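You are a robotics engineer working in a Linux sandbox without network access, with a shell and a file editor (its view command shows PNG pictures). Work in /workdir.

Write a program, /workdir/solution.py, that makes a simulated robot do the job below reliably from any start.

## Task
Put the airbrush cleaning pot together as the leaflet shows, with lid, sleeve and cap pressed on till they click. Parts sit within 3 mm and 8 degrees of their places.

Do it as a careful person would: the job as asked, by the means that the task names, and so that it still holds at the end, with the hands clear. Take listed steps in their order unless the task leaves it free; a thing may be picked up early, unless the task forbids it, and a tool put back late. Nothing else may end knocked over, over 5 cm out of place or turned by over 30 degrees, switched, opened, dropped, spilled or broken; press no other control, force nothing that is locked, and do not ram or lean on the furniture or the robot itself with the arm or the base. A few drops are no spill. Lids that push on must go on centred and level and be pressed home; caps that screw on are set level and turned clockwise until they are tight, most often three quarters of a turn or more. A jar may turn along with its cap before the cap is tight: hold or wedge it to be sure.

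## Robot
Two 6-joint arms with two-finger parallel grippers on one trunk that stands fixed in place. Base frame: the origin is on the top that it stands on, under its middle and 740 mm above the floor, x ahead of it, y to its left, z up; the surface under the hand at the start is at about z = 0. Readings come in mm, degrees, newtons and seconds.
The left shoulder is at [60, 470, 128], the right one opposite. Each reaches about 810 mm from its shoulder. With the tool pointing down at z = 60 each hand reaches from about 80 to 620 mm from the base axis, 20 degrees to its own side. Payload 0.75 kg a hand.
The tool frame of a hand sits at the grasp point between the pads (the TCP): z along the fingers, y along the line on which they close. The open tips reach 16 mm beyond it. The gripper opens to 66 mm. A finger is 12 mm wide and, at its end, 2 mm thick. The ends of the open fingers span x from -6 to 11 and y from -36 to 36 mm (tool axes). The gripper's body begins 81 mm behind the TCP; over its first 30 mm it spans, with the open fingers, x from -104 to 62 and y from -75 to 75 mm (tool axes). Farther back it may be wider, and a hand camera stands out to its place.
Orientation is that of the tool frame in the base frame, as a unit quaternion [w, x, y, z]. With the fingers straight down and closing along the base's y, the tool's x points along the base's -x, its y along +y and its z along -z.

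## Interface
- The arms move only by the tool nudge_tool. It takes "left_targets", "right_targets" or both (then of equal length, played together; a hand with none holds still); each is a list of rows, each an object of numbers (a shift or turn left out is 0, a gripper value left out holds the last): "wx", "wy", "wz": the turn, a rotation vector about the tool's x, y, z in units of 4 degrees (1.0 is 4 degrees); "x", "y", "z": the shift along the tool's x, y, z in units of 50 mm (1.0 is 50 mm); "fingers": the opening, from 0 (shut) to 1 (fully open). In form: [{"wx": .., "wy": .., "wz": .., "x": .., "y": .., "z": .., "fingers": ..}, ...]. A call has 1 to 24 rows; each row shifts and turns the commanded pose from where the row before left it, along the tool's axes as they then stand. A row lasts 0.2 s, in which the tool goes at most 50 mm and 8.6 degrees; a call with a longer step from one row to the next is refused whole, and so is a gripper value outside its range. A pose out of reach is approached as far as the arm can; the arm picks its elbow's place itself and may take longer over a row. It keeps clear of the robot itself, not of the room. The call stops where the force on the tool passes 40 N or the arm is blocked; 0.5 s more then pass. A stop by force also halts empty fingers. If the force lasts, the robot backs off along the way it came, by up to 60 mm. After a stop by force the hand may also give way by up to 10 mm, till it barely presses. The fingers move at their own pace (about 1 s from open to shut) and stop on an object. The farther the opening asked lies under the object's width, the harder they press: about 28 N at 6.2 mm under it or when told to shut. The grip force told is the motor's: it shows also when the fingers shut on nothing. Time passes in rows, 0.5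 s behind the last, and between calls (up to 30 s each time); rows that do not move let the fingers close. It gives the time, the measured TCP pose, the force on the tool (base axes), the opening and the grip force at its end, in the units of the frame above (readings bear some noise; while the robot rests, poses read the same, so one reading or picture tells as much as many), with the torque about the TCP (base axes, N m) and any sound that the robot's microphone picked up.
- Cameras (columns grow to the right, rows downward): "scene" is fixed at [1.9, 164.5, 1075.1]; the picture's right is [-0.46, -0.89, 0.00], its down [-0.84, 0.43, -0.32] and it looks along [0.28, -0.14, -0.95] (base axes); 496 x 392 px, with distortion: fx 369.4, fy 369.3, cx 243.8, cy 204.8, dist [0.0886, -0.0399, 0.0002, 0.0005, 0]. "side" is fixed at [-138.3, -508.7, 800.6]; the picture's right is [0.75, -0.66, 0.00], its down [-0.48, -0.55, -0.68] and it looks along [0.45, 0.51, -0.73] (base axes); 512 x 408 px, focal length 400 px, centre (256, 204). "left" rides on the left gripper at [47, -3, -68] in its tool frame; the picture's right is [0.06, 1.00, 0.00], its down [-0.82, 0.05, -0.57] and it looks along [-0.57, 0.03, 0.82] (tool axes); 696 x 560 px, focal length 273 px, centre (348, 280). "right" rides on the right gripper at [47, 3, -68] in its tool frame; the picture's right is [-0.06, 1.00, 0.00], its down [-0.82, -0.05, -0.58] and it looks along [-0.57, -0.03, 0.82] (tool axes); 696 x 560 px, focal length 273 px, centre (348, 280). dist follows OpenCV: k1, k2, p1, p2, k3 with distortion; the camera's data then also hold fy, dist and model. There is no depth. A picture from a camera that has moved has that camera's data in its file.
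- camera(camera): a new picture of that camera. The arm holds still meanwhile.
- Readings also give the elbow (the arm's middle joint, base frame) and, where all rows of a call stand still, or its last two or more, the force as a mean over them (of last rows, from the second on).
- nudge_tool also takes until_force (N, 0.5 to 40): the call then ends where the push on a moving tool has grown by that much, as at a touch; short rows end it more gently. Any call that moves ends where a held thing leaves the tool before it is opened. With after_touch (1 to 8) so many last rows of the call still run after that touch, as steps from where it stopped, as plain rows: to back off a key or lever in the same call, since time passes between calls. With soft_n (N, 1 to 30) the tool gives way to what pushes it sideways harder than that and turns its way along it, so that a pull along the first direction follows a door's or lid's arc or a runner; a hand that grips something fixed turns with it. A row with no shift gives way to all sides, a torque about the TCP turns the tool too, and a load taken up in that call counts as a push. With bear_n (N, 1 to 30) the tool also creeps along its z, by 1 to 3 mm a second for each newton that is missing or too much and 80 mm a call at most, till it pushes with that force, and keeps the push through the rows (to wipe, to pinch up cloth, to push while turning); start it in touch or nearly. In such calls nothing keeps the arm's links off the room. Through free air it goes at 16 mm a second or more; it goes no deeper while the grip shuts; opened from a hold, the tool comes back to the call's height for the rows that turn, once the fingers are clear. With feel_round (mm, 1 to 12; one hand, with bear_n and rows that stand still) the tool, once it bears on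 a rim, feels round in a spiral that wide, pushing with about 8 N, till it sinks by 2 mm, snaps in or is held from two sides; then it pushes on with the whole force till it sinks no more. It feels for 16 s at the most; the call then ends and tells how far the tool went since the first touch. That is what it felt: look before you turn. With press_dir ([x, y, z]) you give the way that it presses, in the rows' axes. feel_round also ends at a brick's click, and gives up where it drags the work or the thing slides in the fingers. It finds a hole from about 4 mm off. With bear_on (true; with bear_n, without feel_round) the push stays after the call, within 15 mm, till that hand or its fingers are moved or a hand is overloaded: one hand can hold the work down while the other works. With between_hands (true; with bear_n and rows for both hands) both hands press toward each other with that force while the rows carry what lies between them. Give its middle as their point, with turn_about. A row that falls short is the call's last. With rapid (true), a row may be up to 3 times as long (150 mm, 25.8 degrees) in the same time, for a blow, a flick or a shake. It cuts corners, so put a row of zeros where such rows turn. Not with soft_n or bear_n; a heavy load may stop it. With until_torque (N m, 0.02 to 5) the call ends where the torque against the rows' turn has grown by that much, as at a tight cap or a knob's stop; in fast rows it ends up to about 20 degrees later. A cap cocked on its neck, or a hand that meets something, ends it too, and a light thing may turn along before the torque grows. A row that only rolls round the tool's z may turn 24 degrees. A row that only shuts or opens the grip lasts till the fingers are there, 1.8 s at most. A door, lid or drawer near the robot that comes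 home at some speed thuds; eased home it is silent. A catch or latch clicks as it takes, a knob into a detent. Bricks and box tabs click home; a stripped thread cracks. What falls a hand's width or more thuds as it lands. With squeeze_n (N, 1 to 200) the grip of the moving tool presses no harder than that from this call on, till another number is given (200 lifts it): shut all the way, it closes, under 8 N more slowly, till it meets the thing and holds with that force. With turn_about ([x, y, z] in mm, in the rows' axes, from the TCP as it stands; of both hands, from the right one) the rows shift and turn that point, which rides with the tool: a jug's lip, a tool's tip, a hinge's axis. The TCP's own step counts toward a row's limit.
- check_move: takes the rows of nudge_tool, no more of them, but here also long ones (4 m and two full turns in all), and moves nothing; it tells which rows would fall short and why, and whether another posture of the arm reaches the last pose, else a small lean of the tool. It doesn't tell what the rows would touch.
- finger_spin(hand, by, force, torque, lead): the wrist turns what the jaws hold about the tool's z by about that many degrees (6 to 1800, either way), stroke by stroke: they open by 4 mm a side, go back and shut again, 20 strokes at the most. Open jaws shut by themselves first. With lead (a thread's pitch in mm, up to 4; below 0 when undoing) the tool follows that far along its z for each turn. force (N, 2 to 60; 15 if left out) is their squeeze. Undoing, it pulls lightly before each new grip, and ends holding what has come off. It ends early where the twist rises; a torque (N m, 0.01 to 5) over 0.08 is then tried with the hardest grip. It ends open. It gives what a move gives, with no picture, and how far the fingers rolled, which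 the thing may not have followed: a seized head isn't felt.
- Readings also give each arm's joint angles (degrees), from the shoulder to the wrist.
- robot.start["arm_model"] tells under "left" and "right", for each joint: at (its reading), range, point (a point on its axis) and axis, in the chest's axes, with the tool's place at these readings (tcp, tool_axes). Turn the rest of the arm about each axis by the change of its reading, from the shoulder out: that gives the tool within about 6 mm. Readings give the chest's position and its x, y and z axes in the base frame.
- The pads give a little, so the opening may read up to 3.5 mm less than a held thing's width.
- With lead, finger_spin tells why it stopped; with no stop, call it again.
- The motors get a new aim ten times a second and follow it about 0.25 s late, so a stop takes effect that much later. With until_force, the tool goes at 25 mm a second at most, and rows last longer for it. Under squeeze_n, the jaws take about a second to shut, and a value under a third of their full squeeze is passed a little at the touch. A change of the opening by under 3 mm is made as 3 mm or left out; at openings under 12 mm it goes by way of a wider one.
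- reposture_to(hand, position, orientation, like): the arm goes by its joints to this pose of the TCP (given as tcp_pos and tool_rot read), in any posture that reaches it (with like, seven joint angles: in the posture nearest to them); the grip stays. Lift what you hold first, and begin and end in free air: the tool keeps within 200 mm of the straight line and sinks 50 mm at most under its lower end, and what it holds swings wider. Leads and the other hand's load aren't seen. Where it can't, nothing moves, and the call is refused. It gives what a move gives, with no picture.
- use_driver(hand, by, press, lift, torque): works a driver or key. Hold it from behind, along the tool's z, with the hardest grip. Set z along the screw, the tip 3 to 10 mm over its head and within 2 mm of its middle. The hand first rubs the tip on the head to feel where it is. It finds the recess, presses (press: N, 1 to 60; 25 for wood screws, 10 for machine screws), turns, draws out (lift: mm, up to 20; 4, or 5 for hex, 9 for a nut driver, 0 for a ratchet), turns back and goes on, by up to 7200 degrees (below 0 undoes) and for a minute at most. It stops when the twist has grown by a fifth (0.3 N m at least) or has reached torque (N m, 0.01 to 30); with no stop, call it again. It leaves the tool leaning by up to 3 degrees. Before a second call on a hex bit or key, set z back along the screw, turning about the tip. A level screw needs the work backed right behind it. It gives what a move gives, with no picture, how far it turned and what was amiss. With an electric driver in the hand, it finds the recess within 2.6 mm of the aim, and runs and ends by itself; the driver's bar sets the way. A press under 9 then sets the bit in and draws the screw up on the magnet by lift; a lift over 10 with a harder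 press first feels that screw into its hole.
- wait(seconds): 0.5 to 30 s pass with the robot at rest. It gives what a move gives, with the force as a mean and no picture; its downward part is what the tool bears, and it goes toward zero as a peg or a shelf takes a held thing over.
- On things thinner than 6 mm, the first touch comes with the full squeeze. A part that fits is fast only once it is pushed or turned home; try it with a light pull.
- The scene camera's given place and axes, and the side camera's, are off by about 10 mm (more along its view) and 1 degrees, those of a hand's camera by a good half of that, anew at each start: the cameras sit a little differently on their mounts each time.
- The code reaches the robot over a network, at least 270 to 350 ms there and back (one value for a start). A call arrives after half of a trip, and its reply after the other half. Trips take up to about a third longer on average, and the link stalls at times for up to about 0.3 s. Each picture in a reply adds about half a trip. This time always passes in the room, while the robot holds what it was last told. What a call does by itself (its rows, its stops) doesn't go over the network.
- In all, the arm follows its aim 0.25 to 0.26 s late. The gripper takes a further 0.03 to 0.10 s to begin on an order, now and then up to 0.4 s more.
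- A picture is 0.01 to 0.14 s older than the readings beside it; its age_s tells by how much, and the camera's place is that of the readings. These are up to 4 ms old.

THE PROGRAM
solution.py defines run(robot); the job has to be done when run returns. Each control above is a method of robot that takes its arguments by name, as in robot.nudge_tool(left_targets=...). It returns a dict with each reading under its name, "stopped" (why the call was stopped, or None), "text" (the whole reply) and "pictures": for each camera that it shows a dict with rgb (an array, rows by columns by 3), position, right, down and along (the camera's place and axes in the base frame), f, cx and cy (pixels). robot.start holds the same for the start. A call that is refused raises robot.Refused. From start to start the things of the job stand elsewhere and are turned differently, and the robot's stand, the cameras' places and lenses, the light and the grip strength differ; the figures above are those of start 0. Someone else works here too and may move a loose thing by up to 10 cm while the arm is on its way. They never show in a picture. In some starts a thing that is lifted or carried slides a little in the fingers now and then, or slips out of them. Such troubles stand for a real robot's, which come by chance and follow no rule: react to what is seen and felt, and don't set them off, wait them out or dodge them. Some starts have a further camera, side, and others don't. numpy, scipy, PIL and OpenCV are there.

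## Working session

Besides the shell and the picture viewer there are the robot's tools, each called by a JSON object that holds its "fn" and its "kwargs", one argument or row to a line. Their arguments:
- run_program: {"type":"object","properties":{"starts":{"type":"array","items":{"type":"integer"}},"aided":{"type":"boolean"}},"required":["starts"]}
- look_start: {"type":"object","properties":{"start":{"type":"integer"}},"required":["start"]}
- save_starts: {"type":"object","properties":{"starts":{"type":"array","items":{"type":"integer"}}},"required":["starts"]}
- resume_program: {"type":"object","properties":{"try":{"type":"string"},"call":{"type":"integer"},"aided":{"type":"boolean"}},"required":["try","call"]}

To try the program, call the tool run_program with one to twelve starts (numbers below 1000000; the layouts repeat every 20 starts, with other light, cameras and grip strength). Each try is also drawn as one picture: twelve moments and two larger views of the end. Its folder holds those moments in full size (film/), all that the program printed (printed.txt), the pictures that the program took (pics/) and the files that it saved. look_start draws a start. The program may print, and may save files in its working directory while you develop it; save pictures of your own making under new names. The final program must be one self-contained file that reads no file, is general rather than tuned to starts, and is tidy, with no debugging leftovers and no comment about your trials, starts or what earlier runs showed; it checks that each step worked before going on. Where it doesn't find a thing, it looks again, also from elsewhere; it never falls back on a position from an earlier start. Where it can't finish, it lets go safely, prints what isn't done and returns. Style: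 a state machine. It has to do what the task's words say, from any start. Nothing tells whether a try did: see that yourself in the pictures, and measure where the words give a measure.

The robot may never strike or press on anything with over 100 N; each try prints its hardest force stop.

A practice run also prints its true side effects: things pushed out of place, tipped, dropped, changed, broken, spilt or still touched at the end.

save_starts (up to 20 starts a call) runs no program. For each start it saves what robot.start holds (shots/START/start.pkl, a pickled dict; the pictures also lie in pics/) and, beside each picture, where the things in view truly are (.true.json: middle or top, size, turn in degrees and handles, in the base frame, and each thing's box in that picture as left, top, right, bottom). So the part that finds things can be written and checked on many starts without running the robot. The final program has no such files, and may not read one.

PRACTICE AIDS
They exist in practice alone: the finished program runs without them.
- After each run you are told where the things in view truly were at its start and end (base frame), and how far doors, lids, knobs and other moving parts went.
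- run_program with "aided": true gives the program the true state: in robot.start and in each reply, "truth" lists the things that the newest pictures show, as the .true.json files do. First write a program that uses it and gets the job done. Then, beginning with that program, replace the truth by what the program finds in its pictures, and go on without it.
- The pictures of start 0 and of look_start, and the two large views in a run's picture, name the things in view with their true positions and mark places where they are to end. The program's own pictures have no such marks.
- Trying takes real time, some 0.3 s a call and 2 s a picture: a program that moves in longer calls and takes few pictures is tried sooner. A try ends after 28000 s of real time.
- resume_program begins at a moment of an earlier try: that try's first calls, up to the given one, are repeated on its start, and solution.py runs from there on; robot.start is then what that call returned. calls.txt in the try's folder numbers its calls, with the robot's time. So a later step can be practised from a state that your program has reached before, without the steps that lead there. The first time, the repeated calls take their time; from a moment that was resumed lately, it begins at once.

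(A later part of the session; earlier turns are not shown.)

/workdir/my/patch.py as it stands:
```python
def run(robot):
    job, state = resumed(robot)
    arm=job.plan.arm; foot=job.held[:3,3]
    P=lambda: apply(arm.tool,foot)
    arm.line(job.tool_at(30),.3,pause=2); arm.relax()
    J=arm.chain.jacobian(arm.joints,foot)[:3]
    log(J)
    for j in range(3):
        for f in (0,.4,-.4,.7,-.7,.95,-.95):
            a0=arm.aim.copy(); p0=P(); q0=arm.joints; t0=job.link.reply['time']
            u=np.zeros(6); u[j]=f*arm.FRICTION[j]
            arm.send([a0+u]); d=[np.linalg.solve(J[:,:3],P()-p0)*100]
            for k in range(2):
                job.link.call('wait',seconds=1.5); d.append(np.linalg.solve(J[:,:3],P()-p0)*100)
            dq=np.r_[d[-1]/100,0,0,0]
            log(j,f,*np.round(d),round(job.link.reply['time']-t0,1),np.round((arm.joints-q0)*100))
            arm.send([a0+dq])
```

View /workdir/pics/g1.png

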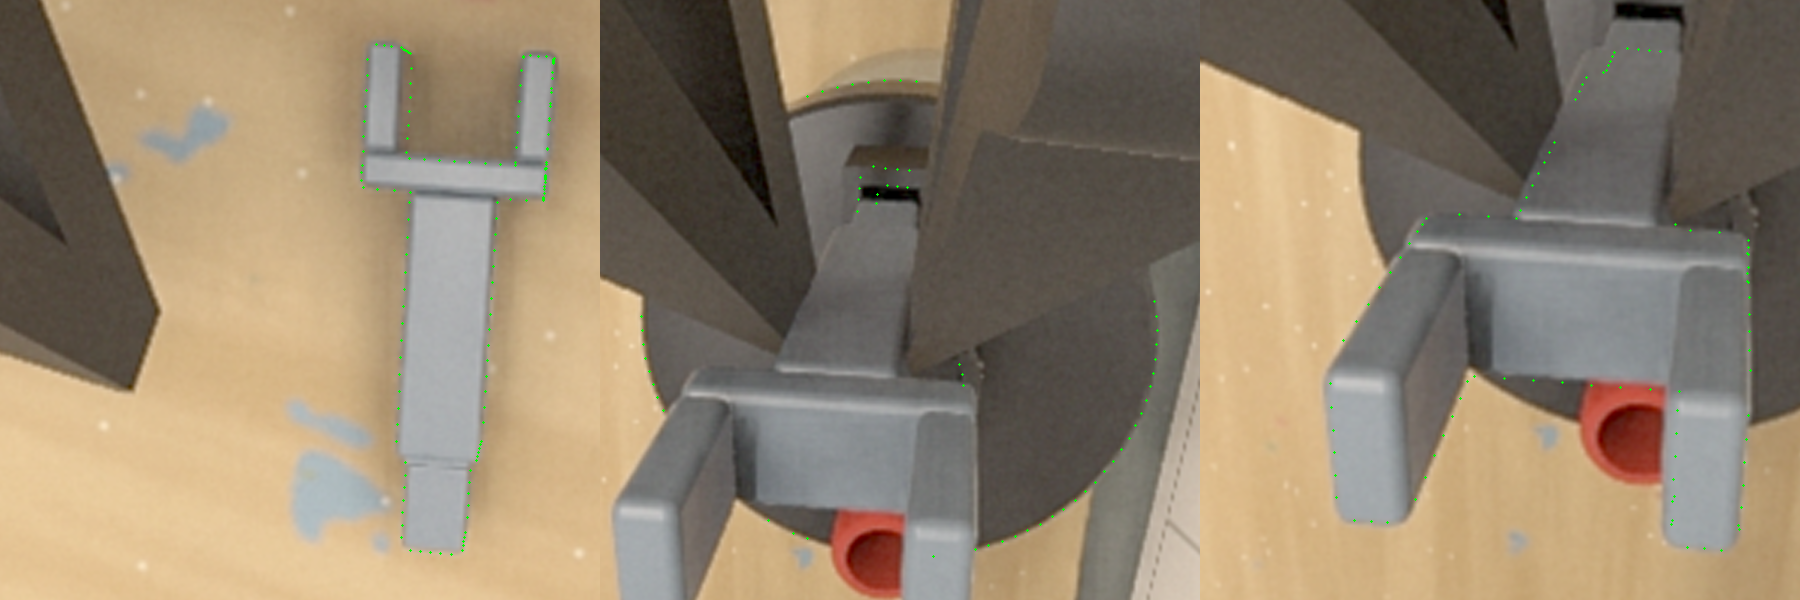

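```bash
cd /workdir && rm -f my/patch.py && wc -l src/*.py my/devtools.py && cat src/a_geometry.py src/b_chain.py src/c_camera.py
```

```text
  100 src/a_geometry.py
   83 src/b_chain.py
  235 src/c_camera.py
  149 src/d_calibration.py
  164 src/e_arm.py
  143 src/f_parts.py
  174 src/g_finding.py
  272 src/h_planning.py
  478 src/i_job.py
   57 my/devtools.py
 1855 total
"""Puts the airbrush cleaning pot together: lid, inlet sleeve, rest, felt filter, cap.

Lengths are in mm and angles in degrees.  A pose is a 4 x 4 matrix in the base frame.
"""
import itertools
from dataclasses import dataclass
from functools import cached_property

import cv2
import numpy as np
from scipy.spatial.transform import Rotation

SIDES = ("left", "right")
EX, EY, EZ = np.eye(3)


# ---------------------------------------------------------------------------- geometry

def turn(vector):
    """Rotation matrix (or matrices) of a rotation vector."""
    return Rotation.from_rotvec(np.radians(vector)).as_matrix()


def turn_of(matrix):
    """Rotation vector (or vectors) of a rotation matrix."""
    return np.degrees(Rotation.from_matrix(matrix).as_rotvec())


def about(axis, angle):
    """Rotation matrix (or matrices) about axis number 0, 1 or 2."""
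    angle = np.radians(angle)
    i, j = (axis + 1) % 3, (axis + 2) % 3
    matrix = np.zeros(np.shape(angle) + (3, 3))
    matrix[..., axis, axis] = 1
    matrix[..., i, i] = matrix[..., j, j] = np.cos(angle)
    matrix[..., j, i] = np.sin(angle)
    matrix[..., i, j] = -np.sin(angle)
    return matrix


def pose(position=(0, 0, 0), axes=np.eye(3)):
    shape = np.broadcast_shapes(np.shape(position)[:-1], np.shape(axes)[:-2])
    matrix = np.zeros(shape + (4, 4))
    matrix[..., :3, :3], matrix[..., :3, 3], matrix[..., 3, 3] = axes, position, 1
    return matrix


def inverse(frame):
    axes = np.swapaxes(frame[..., :3, :3], -1, -2)
    return pose(-(axes @ frame[..., :3, 3:])[..., 0], axes)


def apply(frame, points):
    """Points (n x 3, or one) given in the frame's axes, in the axes that the frame is given in."""
    if frame.ndim > 2:
        return points @ np.swapaxes(frame[..., :3, :3], -1, -2) + frame[..., None, :3, 3]
    return points @ frame[:3, :3].T + frame[:3, 3]


def shifted(frame, shift):
    return pose(frame[..., :3, 3] + shift, frame[..., :3, :3])


def between(first, second, share):
    """The pose that lies the given share of the way from one pose to another."""
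    step = turn_of(first[:3, :3].T @ second[:3, :3])
    share = np.asarray(share, float)[..., None]
    return pose(first[:3, 3] + share * (second[:3, 3] - first[:3, 3]), first[:3, :3] @ turn(share * step))


def gap(first, second):
    """Distance and angle from one pose to another."""
    return size(second[:3, 3] - first[:3, 3]), size(turn_of(first[:3, :3].T @ second[:3, :3]))


def size(vector):
    return np.linalg.norm(vector, axis=-1)


def unit(vector):
    return vector / (size(vector)[..., None] + 1e-12)


def heading(vector):
    return np.degrees(np.arctan2(vector[..., 1], vector[..., 0]))


def wrapped(angle):
    return (angle + 180) % 360 - 180


def angle_between(first, second):
    return np.degrees(np.arccos(np.clip(np.sum(unit(first) * unit(second), -1), -1, 1)))


def hand_axes(azimuth, lean=0.0):
    """Tool axes with the fingers down and the camera facing the azimuth; leaning lowers the camera."""
    return about(2, azimuth) @ about(1, 180 - np.asarray(lean, float))


# ---------------------------------------------------------------------------- kinematics

class Chain:
    """One arm's kinematics, as its motors read them or, given a fit, as they truly are.

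    A fit holds six joint offsets, the foot's shift (3) and tilt (2) and two link length errors.
    """

    JOINTS = [0, 1, 3, 4, 5, 6]
    NO_FIT = np.zeros(13)

    def __init__(self, start, side):
        model = start["arm_model"][side]
        chest = pose(start["chest position"], np.array(start["chest axes"]).T)
        points = apply(chest, np.array(model["point"]))[self.JOINTS]
        way = np.sign(model["axis"][0][2])
        self.signs = np.array([way, 1, 1, way, 1, way])
        self.low, self.high = np.sort(np.array(model["range"])[self.JOINTS] * self.signs[:, None]).T
        self.shoulder = points[1]
        upper = points[2] - points[1]
        self.upper, self.fore = size(upper), size(points[4] - points[2])
        self.hand = size(apply(chest, np.array(model["tcp"])) - points[4])
        at = np.array(model["at"])[self.JOINTS] * self.signs
        upper = (about(2, at[0]) @ about(1, at[1])).T @ upper
        self.crook = np.degrees(np.arctan2(upper[0], upper[2]))

    def foot(self, fit):
        return pose(self.shoulder + fit[6:9], about(0, fit[9]) @ about(1, fit[10]))

    def links(self, joints, fit=NO_FIT):
        """Elbow, wrist and tool pose at these joint readings."""
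        q = np.moveaxis(joints + fit[:6], -1, 0)
        foot = self.foot(fit)
        waist = foot[:3, :3] @ about(2, q[0])
        elbow = foot[:3, 3] + (waist @ about(1, q[1] + self.crook))[..., 2] * (self.upper + fit[11])
        fore = waist @ about(1, q[1] + q[2])
        wrist = elbow + fore[..., 2] * (self.fore + fit[12])
        axes = fore @ about(2, q[3]) @ about(1, q[4]) @ about(2, q[5])
        return elbow, wrist, pose(wrist + axes[..., 2] * self.hand, axes)

    def tool(self, joints, fit=NO_FIT):
        return self.links(joints, fit)[2]

    def joints(self, tool, fit=NO_FIT):
        """Joint readings at which the tool has this pose; out of reach, the elbow comes out straight."""
        tool = inverse(self.foot(fit)) @ tool
        wrist = tool[..., :3, 3] - tool[..., :3, 2] * self.hand
        upper, fore = self.upper + fit[11], self.fore + fit[12]
        bend = np.arccos(np.clip((size(wrist) ** 2 - upper ** 2 - fore ** 2) / (2 * upper * fore), -1, 1))
        rise = np.arctan2(size(wrist[..., :2]), wrist[..., 2])
        rise -= np.arctan2(fore * np.sin(bend), upper + fore * np.cos(bend))
        q = [heading(wrist), np.degrees(rise) - self.crook, np.degrees(bend) + self.crook]
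        m = np.swapaxes(about(2, q[0]) @ about(1, q[1] + q[2]), -1, -2) @ tool[..., :3, :3]
        q += [heading(m[..., :2, 2]), np.degrees(np.arccos(np.clip(m[..., 2, 2], -1, 1))),
              np.degrees(np.arctan2(m[..., 2, 1], -m[..., 2, 0]))]
        return np.stack(q, -1) - fit[:6]

    def jacobian(self, joints, point=np.zeros(3)):
        """Shift of a point of the tool and turn of the tool for each degree of each joint (6 x 6)."""
        tools = self.tool(joints + np.vstack([np.zeros(6), np.eye(6) * 0.01]))
        places = apply(tools, np.array([point], float))[:, 0]
        return np.hstack([places[1:] - places[0], turn_of(tools[1:, :3, :3] @ tools[0, :3, :3].T)]).T / 0.01


def read_pose(reply, side):
    w, x, y, z = reply[side + "_tool_rot"]
    return pose(reply[side + "_tcp_pos"], Rotation.from_quat([x, y, z, w]).as_matrix())


def camera_pose(picture):
    axes = np.array([picture["right"], picture["down"], picture["along"]]).T
    return pose(picture["position"], Rotation.from_matrix(axes).as_matrix())


def rows_along(poses):
    """Rows for nudge_tool that lead from the first pose through the others."""
    rows = []
    for step in inverse(poses[:-1]) @ poses[1:]:
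        values = np.r_[step[:3, 3] / 50, turn_of(step[:3, :3]) / 4]
        rows.append(dict(zip(("x", "y", "z", "wx", "wy", "wz"), map(float, values))))
    return rows


# ---------------------------------------------------------------------------- hand cameras

BOARD_Z = 12.0
OPEN = 66.0
FINGERTIPS = np.array([2.5, 0.0, 15.8])
# One finger in tool axes, y counted from its pad: three edges of its outline, and convex pieces that cover it.
FINGER_EDGES = [((13.9, 14.06, -12.57), (7.85, 1.17, 17.29), 14, 0.0, 0.92),
                ((5.14, -0.03, 15.8), (-1.68, -0.08, 15.72), 8, 0.2, 0.8),
                ((-1.68, -0.08, 15.72), (-17.47, 4.36, -27.6), 24, 0.05, 1.0)]
FINGER_CUTS = [(15.9, -1.8, 7.0, -0.1, 1.6), (-12.6, -12.2, 14.2, 2.6, 14.4), (-30.0, -18.8, 19.5, 4.4, 20.0),
               (-48.0, -26.0, 28.0, 5.5, 25.0), (-74.0, -27.0, 22.0, 5.5, 27.0)]


def finger_cuts(opening):
    """Corners of the fingers' cross-sections: finger x section x corner x 3."""
    return np.array([[[(x, way * (opening / 2 + y), z) for x in (x0, x1) for y in (y0, y1)]
                      for z, x0, x1, y0, y1 in FINGER_CUTS] for way in (-1, 1)])


def finger_distance(points, opening):
    """About how far points, in tool axes, lie outside the fingers."""
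    x, y, z = points[..., 0], np.abs(points[..., 1]) - opening / 2, points[..., 2]
    heights, *limits = np.array(FINGER_CUTS[::-1]).T
    x0, x1, y0, y1 = (np.interp(z, heights, limit) for limit in limits)
    return np.max([x0 - x, x - x1, y0 - y, y - y1, z - heights[-1]], 0)


def sample(image, pixels):
    """The image's values at pixel places of any shape."""
    count = pixels.size // 2
    flat = np.zeros((count // 512 + 1, 512, 2), np.float32)
    flat.reshape(-1, 2)[:count] = pixels.reshape(-1, 2)
    values = cv2.remap(image, flat, None, cv2.INTER_LINEAR, borderMode=cv2.BORDER_REPLICATE)
    return values.reshape((-1,) + image.shape[2:])[:count].reshape(pixels.shape[:-1] + image.shape[2:])


def blur(image, width):
    return cv2.GaussianBlur(image, (0, 0), width)


class Lens:
    def __init__(self, picture):
        self.focal = np.array([picture["f"], picture.get("fy", picture["f"])])
        self.centre = np.array([picture["cx"], picture["cy"]]) - 0.5
        self.matrix = np.array([[self.focal[0], 0, self.centre[0]], [0, self.focal[1], self.centre[1]], [0, 0, 1]])
        self.distortion = np.asarray(picture.get("dist", np.zeros(5)), float)

    def pixels(self, points):
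        """Pixels of points given in the camera's axes."""
        flat = points[..., :2] / np.maximum(points[..., 2:], 2.0)
        if self.distortion.any():
            square = np.minimum(np.sum(flat ** 2, -1, keepdims=True), 1.5)
            flat = flat * (1 + self.distortion[0] * square + self.distortion[1] * square ** 2)
        return flat * self.focal + self.centre

    def rays(self, pixels):
        flat = (pixels - self.centre) / self.focal
        if self.distortion.any():
            flat = cv2.undistortPoints(pixels.reshape(-1, 1, 2).astype(float), self.matrix, self.distortion)
        return np.concatenate([flat.reshape(pixels.shape), np.ones(pixels.shape[:-1] + (1,))], -1)


class Rig:
    """What is known of one arm and its camera: the chain's fit (13), the hand's shift (3), the camera's turn (3)."""

    SPREAD = np.array([1.2, 1.0, 1.0, 2.5, 2.0, 2.0, 1.5, 1.5, 1.5, 0.4, 0.4, 0.6, 0.6] + [0.6] * 3 + [0.25] * 3)

    def __init__(self, start, side):
        self.side = side
        self.chain = Chain(start, side)
        self.told_mount = inverse(read_pose(start, side)) @ camera_pose(start["pictures"][side])
        self.finger_mount = self.told_mount
        self.values = np.zeros(len(self.SPREAD))
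        self.wood = np.log(np.array([206, 168, 114], np.float32))

    def tool(self, joints, values=None):
        """The tool's true pose at these joint readings."""
        values = self.values if values is None else values
        return self.chain.tool(joints, values[:13]) @ pose(values[13:16])

    def joints(self, tool):
        """The joint readings at which the tool truly has this pose."""
        return self.chain.joints(tool @ pose(-self.values[13:16]), self.values[:13])

    def mount(self, values=None):
        """The camera's pose in the tool's axes."""
        values = self.values if values is None else values
        return pose(FINGERTIPS, turn(values[16:])) @ pose(-FINGERTIPS) @ self.finger_mount

    def camera(self, joints, values=None):
        return self.tool(joints, values) @ self.mount(values)

    def fit_readings(self, readings, pictures):
        """Finds where the pictures' data put the camera on the hand; a single reading is too noisy for that."""
        mounts = inverse(np.array(readings)) @ np.array([camera_pose(picture) for picture in pictures])
        self.told_mount = pose(mounts[:, :3, 3].mean(0), Rotation.from_matrix(mounts[:, :3, :3]).mean().as_matrix())

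    def fit_fingers(self, views):
        """Finds the camera's true place on the hand from the outline of the open fingers."""
        lens = views[0].lens
        grey = blur(np.mean([view.rgb.mean(2) for view in views], 0).astype(np.float32), 0.8)
        points, tangents = [], []
        for way, (first, last, count, low, high) in itertools.product((-1, 1), FINGER_EDGES):
            first, last = ((np.array(end) + EY * OPEN / 2) * (1, way, 1) for end in (first, last))
            points += list(first + np.linspace(low, high, count)[:, None] * (last - first))
            tangents += [way * (last - first)] * count
        points, tangents = np.array(points), unit(np.array(tangents))

        def mount_at(change):
            return pose(self.told_mount[:3, 3] + change[:3], turn(change[3:]) @ self.told_mount[:3, :3])

        def outline(change):
            return outline_pixels(lens, inverse(mount_at(change)), points, tangents)

        normals = outline(np.zeros(6))[1]
        shifts = np.array(list(itertools.product(np.arange(-21, 22, 1.5), repeat=3)))
        pixels = lens.pixels(apply(inverse(self.told_mount), points - shifts[:, None]))
        shade = np.log(grey + 15)
        contrast = np.clip(sample(shade, pixels + 3 * normals) - sample(shade, pixels - 3 * normals), -0.5, 0.7)
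        change = np.r_[shifts[contrast.mean(1).argmax()], 0, 0, 0]
        hold = 0.3 / np.array([8, 8, 8, 0.5, 0.5, 0.5])
        for reach in (8, 5, 3, 2, 2):
            pixels, normals = outline(change)
            steps = np.arange(-reach - 0.75, reach + 0.8, 0.25)
            profile = sample(grey, pixels[:, None] + steps[:, None] * normals[:, None])
            offsets, strength = peak(profile[:, 6:] - profile[:, :-6], steps[3:-3])
            slopes = np.array([np.sum((outline(change + step)[0] - pixels) * normals, 1) / 0.01
                               for step in np.eye(6) * 0.01]).T
            change = change + robust_step(slopes, offsets, strength > 8, reach / 5, hold, -change)
        self.finger_mount = mount_at(change)
        return np.median(np.abs(offsets)) < 0.5


def outline_pixels(lens, frame, points, tangents):
    """Pixels of an outline's points, and its normals there; frame leads into the camera's axes."""
    pixels = lens.pixels(apply(frame, points))
    along = unit(lens.pixels(apply(frame, points + 0.01 * tangents)) - pixels)
    return pixels, along[:, ::-1] * (-1, 1)


def peak(scores, steps):
    """Place and height of each row's highest peak."""
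    best = scores.max(1)
    near = np.abs(steps - steps[scores.argmax(1), None]) < 1.8
    weights = np.clip(scores - 0.6 * best[:, None], 0, None) * near + 1e-9
    return (weights * steps).sum(1) / weights.sum(1), best


def robust_step(slopes, misses, weights, scale, hold, pull):
    """The least-squares step that discounts outliers; hold ties each unknown to its entry of pull."""
    step = np.zeros(slopes.shape[1])
    for softness in (4, 2, 1, 1):
        trust = weights / (1 + ((misses - slopes @ step) / (scale * softness)) ** 2)
        normal = slopes.T @ (slopes * trust[:, None]) + np.diag(hold ** 2)
        step = np.linalg.solve(normal, slopes.T @ (misses * trust) + hold ** 2 * pull)
    return step


class View:
    """A picture, and where the camera truly was when it took it."""

    def __init__(self, picture, rig=None, opening=OPEN):
        self.rig, self.opening = rig, opening
        self.rgb = picture["rgb"]
        self.lens = Lens(picture)
        self.told = camera_pose(picture)
        self.joints = rig.chain.joints(self.told @ inverse(rig.told_mount)) if rig else None
        self.jitter, self.screens = np.zeros(6), []

    @property
    def camera(self):
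        if not self.rig:
            return self.told
        camera = self.rig.camera(self.joints)
        return pose(camera[:3, 3] + self.jitter[:3], turn(self.jitter[3:]) @ camera[:3, :3])

    @property
    def tool(self):
        return self.camera @ inverse(self.rig.mount())

    def correct(self, change):
        """Moves the camera, and with it all that the picture shows."""
        camera, unjittered = change @ self.camera, self.rig.camera(self.joints)
        self.jitter = np.r_[camera[:3, 3] - unjittered[:3, 3], turn_of(camera[:3, :3] @ unjittered[:3, :3].T)]

    def pixels(self, points):
        return self.lens.pixels(apply(inverse(self.camera), points))

    def on_level(self, pixels, height=BOARD_Z):
        """Where the pixels' rays meet a level plane."""
        camera = self.camera
        rays = self.lens.rays(pixels) @ camera[:3, :3].T
        return camera[:3, 3] + rays * (height - camera[2, 3]) / np.minimum(rays[..., 2:], -0.05)

    def clear(self, margin=3):
        """Mask of the pixels that the hand's own fingers leave free."""
        mask = np.ones(self.rgb.shape[:2], np.uint8)
        if self.rig:
            for cuts in self.lens.pixels(apply(inverse(self.rig.mount()), finger_cuts(self.opening))):
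                for piece in zip(cuts[:-1], cuts[1:]):
                    cv2.fillConvexPoly(mask, cv2.convexHull(np.round(np.vstack(piece)).astype(np.int32)), 0)
        return cv2.erode(mask, np.ones((2 * margin + 1,) * 2, np.uint8), borderValue=0)

    def shows(self, points, others=()):
        """Which points lie in the picture, hidden neither by the fingers nor by a (shape, pose) of others or screens."""
        camera = self.camera
        local = apply(inverse(camera), points)
        pixels = self.lens.pixels(local)
        shown = (local[:, 2] > 15) & (pixels > 5).all(1) & (pixels < np.array(self.rgb.shape[1::-1]) - 6).all(1)
        steps = np.minimum(np.arange(10, 112, 2.5), size(local)[:, None] - 2)
        rays = apply(self.rig.mount(), (unit(local)[:, None] * steps[..., None]).reshape(-1, 3))
        shown &= finger_distance(rays, self.opening).reshape(steps.shape).min(1) > 1.0
        rays = points[:, None] + np.arange(1.5, 110, 2.5)[:, None] * unit(camera[:3, 3] - points)[:, None]
        for part, place in [*others, *self.screens]:
            shown &= part.distance(apply(inverse(place), rays)).min(1) > 0.4
        return shown

    @cached_property
    def tones(self):
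        """Each pixel's redness, blueness and lightness, compared with the board's."""
        shades = np.log(blur(self.rgb.astype(np.float32), 0.7) + 8)
        wood = self.wood() > 0
        if wood.sum() > 4000:
            self.rig.wood = np.median(shades[wood][::7], 0)
        return (shades - self.rig.wood) @ np.array([[1, 0, 0], [-1, -1, 1], [0, 1, 0]], np.float32)

    def wood(self):
        """Mask of the pixels that show the board, with its paint specks."""
        red, green, blue = np.moveaxis(blur(self.rgb.astype(np.float32), 1.5) + 4, -1, 0)
        other = (blue > 0.73 * red) | (red < 90) | (green < 0.55 * red)
        _, labels, stats, _ = cv2.connectedComponentsWithStats(other.astype(np.uint8))
        speck = (stats[:, cv2.CC_STAT_AREA] < 500)[labels] & (green > 75)
        return cv2.erode((~other | speck).astype(np.uint8) & self.clear(), np.ones((7, 7), np.uint8))
```

```bash
cd /workdir && cat src/d_calibration.py src/e_arm.py
```

```text
# ---------------------------------------------------------------------------- calibration on the board's grain

class Grain:
    """The board's fine texture in one view, as it would look from straight above."""

    def __init__(self, view, middle, scale, half):
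        self.view, self.scale, self.half = view, scale, half
        self.corner = middle[:2] - (190, 380)
        shape = (int(380 / scale), int(760 / scale))
        camera = view.camera
        plane = np.c_[EX * scale, EY * scale, np.r_[self.corner, BOARD_Z] - camera[:3, 3]]
        self.warp = view.lens.matrix @ camera[:3, :3].T @ plane
        shade = np.log(blur(view.rgb.astype(np.float32), 0.6 * scale) + 10)
        shade = cv2.warpPerspective(shade, self.warp, shape, flags=cv2.INTER_LINEAR | cv2.WARP_INVERSE_MAP)
        mask = cv2.warpPerspective(view.wood(), self.warp, shape, flags=cv2.INTER_NEAREST | cv2.WARP_INVERSE_MAP)
        depth = self.warp[2, 0] * np.arange(shape[0]) + self.warp[2, 1] * np.arange(shape[1])[:, None] + self.warp[2, 2]
        mask = (mask * (depth > 20) * (depth < 380)).astype(np.float32)
        fine, broad = (blur(shade * mask[..., None], width) / (blur(mask, width)[..., None] + 1e-3) for width in (1, 5))
        self.image = (fine - broad) * mask[..., None]
        self.inner = cv2.erode(mask, np.ones((2 * half + 1,) * 2, np.uint8), borderValue=0) > 0
        detail = sum(cv2.cornerMinEigenVal(channel, half) for channel in cv2.split(self.image)) * self.inner
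        tops = (detail == cv2.dilate(detail, np.ones((half + 1,) * 2, np.uint8))) & (detail > 1e-5)
        self.spots = np.argwhere(tops)[np.argsort(-detail[tops])]

    def pixels(self, places):
        return cv2.perspectiveTransform(places[None].astype(float), self.warp)[0]

    def match(self, other, reach, count):
        """Pixels of the same spots of the board in this view and the other one, or None."""
        half, span = self.half, self.half + reach
        padded = cv2.copyMakeBorder(other.image, span, span, span, span, cv2.BORDER_CONSTANT)
        here, there = [], []
        for row, column in self.spots[other.inner[tuple(self.spots.T)]][:count]:
            patch = self.image[row - half:row + half + 1, column - half:column + half + 1]
            scores = cv2.matchTemplate(padded[row:row + 2 * span + 1, column:column + 2 * span + 1], patch,
                                       cv2.TM_CCOEFF_NORMED)
            _, best, _, (u, v) = cv2.minMaxLoc(scores)
            if best < 0.5 or min(u, v) == 0 or max(u, v) == 2 * reach:
                continue
            s = scores[v - 1:v + 2, u - 1:u + 2]
            mixed = (s[2, 2] + s[0, 0] - s[0, 2] - s[2, 0]) / 4
            curve = np.array([[s[1, 2] + s[1, 0] - 2 * best, mixed], [mixed, s[2, 1] + s[0, 1] - 2 * best]])
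            if np.linalg.det(curve) > 1e-6:
                fraction = -np.linalg.solve(curve, [s[1, 2] - s[1, 0], s[2, 1] - s[0, 1]]) / 2
                here.append((column, row))
                there.append(np.array([column + u, row + v]) - reach + np.clip(fraction, -1, 1))
        if len(here) < 10:
            return None
        here, there = np.array(here, float), np.array(there)
        agree = cv2.findHomography(here, there, cv2.RANSAC, 1.5)[1]
        if agree is None or agree.sum() < max(9, 0.3 * len(here)):
            return None
        agree = agree.ravel() > 0
        return self.view, other.view, self.pixels(here[agree]), other.pixels(there[agree])


class Calibration:
    """Fits both arms' joint offsets and camera mounts so that all pictures of the board agree."""

    JITTER = np.array([0.15] * 3 + [0.03] * 3)

    def __init__(self, rigs, middle):
        self.rigs, self.middle = rigs, middle
        self.grains, self.ties = [], []

    def fit(self, views):
        """Calibrates, coarse and then fine.  True if both arms are well tied in."""
        for scale, half, reach, count in ((1.6, 11, 34, 40), (1.2, 11, 8, 50), (0.7, 13, 5, 90)):
            self.grains = [Grain(view, self.middle, scale, half) for view in views]
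            pairs = {tuple(sorted(pair)) for first, grain in enumerate(self.grains)
                     for pair in itertools.product([first], self.partners(grain))}
            ties = [self.grains[first].match(self.grains[second], reach, count) for first, second in sorted(pairs)]
            self.ties = [tie for tie in ties if tie]
            if not self.ties:
                return False
            miss = self.solve(6, scale)
        tied = [view.rig for view in self.views()]
        across = sum(first.rig is not second.rig for first, second, _, _ in self.ties)
        return miss < 0.6 and across >= 2 and all(tied.count(rig) >= 5 for rig in self.rigs)

    def partners(self, grain):
        """Indices of the views that share most of the board with this one, for each arm."""
        chosen = []
        for rig in self.rigs:
            shared = [(other.inner[tuple(grain.spots.T)].sum(), index) for index, other in enumerate(self.grains)
                      if other.view.rig is rig and other is not grain]
            best = sorted(shared, reverse=True)[:3 if rig is grain.view.rig else 1]
            chosen += [index for count, index in best if count >= 12]
        return chosen

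    def views(self):
        return list(dict.fromkeys(view for tie in self.ties for view in tie[:2]))

    def solve(self, rounds, scale):
        views = self.views()
        count, width = len(views), len(Rig.SPREAD)
        spread = np.r_[np.tile(Rig.SPREAD, 2), np.tile(self.JITTER, count)]
        for left in range(rounds, 0, -1):
            normal, pull, miss = self.normal_equations(views, 0.7 * scale * left)
            chain = np.hstack([np.zeros((6 * count, 2 * width)), np.eye(6 * count)])
            for index, rig in enumerate(self.rigs):
                own = [i for i, view in enumerate(views) if view.rig is rig]
                if own:
                    rows = (6 * np.array(own)[:, None] + np.arange(6)).ravel()
                    chain[rows, index * width:(index + 1) * width] = self.slopes(rig, [views[i] for i in own])
            values = np.concatenate([rig.values for rig in self.rigs] + [view.jitter for view in views])
            values += np.linalg.solve(chain.T @ normal @ chain + np.diag(spread ** -2.0),
                                      chain.T @ pull - values / spread ** 2)
            for rig, own in zip(self.rigs, values[:2 * width].reshape(2, -1)):
                rig.values = own
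            for view, own in zip(views, values[2 * width:].reshape(-1, 6)):
                view.jitter = own
        return miss

    @staticmethod
    def slopes(rig, views):
        """How each view's camera shifts and turns with each of the rig's values."""
        joints = np.array([view.joints for view in views])
        now = rig.camera(joints)
        columns = []
        for step in np.eye(len(rig.values)) * 0.01:
            moved = rig.camera(joints, rig.values + step)
            twist = turn_of(moved[:, :3, :3] @ np.swapaxes(now[:, :3, :3], 1, 2))
            columns.append(np.hstack([moved[:, :3, 3] - now[:, :3, 3], twist]).ravel() / 0.01)
        return np.array(columns).T

    def normal_equations(self, views, softness):
        """For the camera poses: a spot seen in one view, carried over the board into another, must meet itself."""
        cameras = {view: view.camera for view in views}
        normal, pull, misses = np.zeros((6 * len(views),) * 2), np.zeros(6 * len(views)), []
        for first, second, here, there in self.ties:
            rays = first.lens.rays(here) @ cameras[first][:3, :3].T
            out = rays * (BOARD_Z - cameras[first][2, 3]) / rays[:, 2:]
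            back = cameras[first][:3, 3] + out - cameras[second][:3, 3]
            local = back @ cameras[second][:3, :3]
            miss = there - second.lens.pixels(local)
            by_local = np.concatenate([np.tile(np.eye(2), (len(here), 1, 1)), -local[:, :2, None] / local[:, 2:, None]], 2)
            by_spot = by_local * (second.lens.focal / local[:, 2:])[..., None] @ cameras[second][:3, :3].T
            by_first = by_spot @ (np.eye(3) - out[:, :, None] * EZ / out[:, 2:, None])
            slopes = np.concatenate([by_first, np.radians(np.cross(out[:, None], by_first)),
                                     -by_spot, np.radians(np.cross(by_spot, back[:, None]))], 2).reshape(-1, 12)
            trust = np.repeat(1 / (softness ** 2 + np.sum(miss ** 2, 1)), 2)
            index = np.r_[np.arange(6) + 6 * views.index(first), np.arange(6) + 6 * views.index(second)]
            normal[np.ix_(index, index)] += slopes.T @ (slopes * trust[:, None])
            pull[index] += slopes.T @ (miss.ravel() * trust)
            misses.append(size(miss))
        return normal, pull, np.median(np.concatenate(misses))


# ---------------------------------------------------------------------------- moving the arms

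class Trouble(Exception):
    """A step has not worked."""


class Link:
    """The robot, with its latest readings and a count of the clicks that it has heard."""

    def __init__(self, robot):
        self.robot, self.reply, self.clicks = robot, robot.start, 0

    def call(self, control, **arguments):
        try:
            reply = getattr(self.robot, control)(**arguments)
        except self.robot.Refused as refusal:
            raise Trouble(f"{control} was refused: {refusal}") from refusal
        called(control, arguments, reply)  # DEV
        if "time" in reply:
            self.reply = reply
        heard = " ".join(line for line in reply["text"].splitlines() if line.startswith("heard"))
        self.clicks += "snap" in heard or "click" in heard
        return reply

    def picture(self, camera):
        return self.call("camera", camera=camera)["pictures"][camera]


class Arm:
    """Moves one arm to true poses, making up for the droop and the friction of its joints."""

    FRICTION = np.array([0.19, 0.92, 0.42, 0.14, 0.21, 0.21])
    STIFFNESS = np.radians([140, 230, 270, 64, 130, 15]) * 1000
    DROOP = np.array([0.0, 1.3, 0.7, 0.0, 0.0, 0.0]) / 500

    def __init__(self, link, side):
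        self.link, self.side, self.way = link, side, 1 if side == "left" else -1
        self.rig = Rig(link.reply, side)
        self.chain = self.rig.chain
        self.play = np.zeros(6)
        self.aim = self.joints - self.droop(self.joints)

    @property
    def joints(self):
        return self.chain.joints(read_pose(self.link.reply, self.side))

    @property
    def tool(self):
        return self.rig.tool(self.joints)

    @property
    def camera(self):
        return self.rig.camera(self.joints)

    @property
    def opening(self):
        return self.link.reply[self.side + "_grip_width"]

    @property
    def force(self):
        return np.array(self.link.reply[self.side + "_wrist_force"])

    def droop(self, joints):
        elbow, _, tool = self.chain.links(joints)
        lever = size(tool[:2, 3] - self.chain.shoulder[:2])
        return self.DROOP * (0, lever, lever - (elbow - self.chain.shoulder) @ about(2, joints[0])[:, 0], 0, 0, 0)

    def look(self):
        return View(self.link.picture(self.side), self.rig, self.opening)

    def send(self, aims, pace=1.0, pause=0):
        """Leads the command through these joint angles."""
        path = [self.aim]
        for aim in aims:
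            probes = self.chain.tool(np.linspace(path[-1], aim, 9))
            steps = np.array([gap(*pair) for pair in zip(probes, probes[1:])]).max(0) * 8
            path += list(np.linspace(path[-1], aim, 1 + max(1, int(np.ceil(max(steps / (36, 7)) / pace))))[1:])
        path += path[-1:] * pause
        rows = rows_along(self.chain.tool(np.array(path)))
        for first in range(0, len(rows), 24):
            reply = self.link.call("nudge_tool", **{self.side + "_targets": rows[first:first + 24]})
            if reply["stopped"]:
                self.play = np.zeros(6)
                self.aim = self.joints - self.droop(self.joints)
                raise Trouble(f"the {self.side} arm was stopped: {reply['stopped']}")
        self.aim = path[-1]

    def follow(self, path, pace=1.0, pause=1):
        """Moves in free air through these joint readings."""
        aims, last, play = [], self.joints, self.play
        for joints in path:
            way = np.clip((joints - last) / 0.06, -1, 1)
            play = play + np.abs(way) * (np.sign(way) * self.FRICTION - play)
            aims.append(joints - self.droop(joints) + play)
            step, last = joints - last, joints
        self.send(aims, pace, pause)
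        wound = np.clip(self.aim + self.droop(self.joints) - self.joints, -self.FRICTION, self.FRICTION)
        self.play = np.where(np.abs(step) > 1.0, np.sign(step) * self.FRICTION, wound)
        self.aim = self.joints - self.droop(self.joints) + self.play

    def line(self, target, pace=1.0, pause=1):
        """Moves the tool straight to a pose."""
        start = self.tool
        count = 1 + int(max(np.array(gap(start, target)) / (15, 6)))
        self.follow(self.rig.joints(between(start, target, np.arange(1, count + 1) / count)), pace, pause)

    def settle(self, target, point=FINGERTIPS, within=(0.5, 0.5, 1.0), tries=8):
        """Corrects until a point of the tool is where it would be at the target pose.  Returns the miss."""
        for left in range(tries, -1, -1):
            tool = self.tool
            miss = apply(target, point) - apply(tool, point)
            twist = turn_of(target[:3, :3] @ tool[:3, :3].T)
            if not left or size(miss / within) < 1 and size(twist) < 1.0:
                return miss
            slopes = self.chain.jacobian(self.joints, point)
            if size(twist) > 0.8:
                step = np.linalg.solve(slopes, np.r_[miss, twist])
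            else:
                step = np.r_[np.linalg.solve(slopes[:3, :3], miss), 0, 0, 0]
            self.follow([self.joints + step], pause=0)

    def lower(self, target, point, rim):
        """Lets a point of the tool sink, plumb and in small steps, to where it is at the target pose.

        It waits above the height of a rim until it is well centred, and ends early where it is held up.
        """
        goal, lag = apply(target, point), 0.0
        miss = goal - apply(self.tool, point)
        for _ in range(70):
            height = -miss[2]
            DEVS.setdefault("trace", []).append(miss)  # DEV
            if height < 0.3 or lag > 4:
                break
            step = 0.1 if rim + 0.8 < height < rim + 3 and size(miss[:2]) > 0.4 else 1.0
            twist = turn_of(target[:3, :3] @ self.tool[:3, :3].T)
            wish = np.r_[0.4 * miss[:2], -step, 0.2 * twist]
            self.send([self.aim + np.linalg.solve(self.chain.jacobian(self.joints, point), wish)])
            miss = goal - apply(self.tool, point)
            lag = max(0.0, lag + step - height - miss[2]) * (1 if height < rim + 1.5 else 0.85)
        self.play = self.aim + self.droop(self.joints) - self.joints

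    def relax(self):
        """Unwinds the joints, which creep on for as long as they strain against their friction."""
        self.play = np.zeros(6)
        self.send([self.joints - self.droop(self.joints)], 0.4)

    def fingers(self, opening, squeeze=200):
        self.link.call("nudge_tool", **{self.side + "_targets": [{"fingers": min(opening / OPEN, 1)}]}, squeeze_n=squeeze)

    def push(self, point, forces, enough):
        """Pushes a point of the tool straight down, ever harder until it is enough, and eases off again.

        Each joint is wound up by as much as it gives under its share of the force, so the hand does not slide.
        """
        joints = self.joints
        slack = joints - self.droop(joints)
        winding = -np.degrees(self.chain.jacobian(joints, point)[2]) / self.STIFFNESS
        for force in forces:
            self.send([slack + force * winding], 0.2, pause=2)
            log("     push", force, self.force, self.joints - joints, self.link.clicks)  # DEV
            if enough() or size(self.force) > 33:
                break
        self.relax()
```

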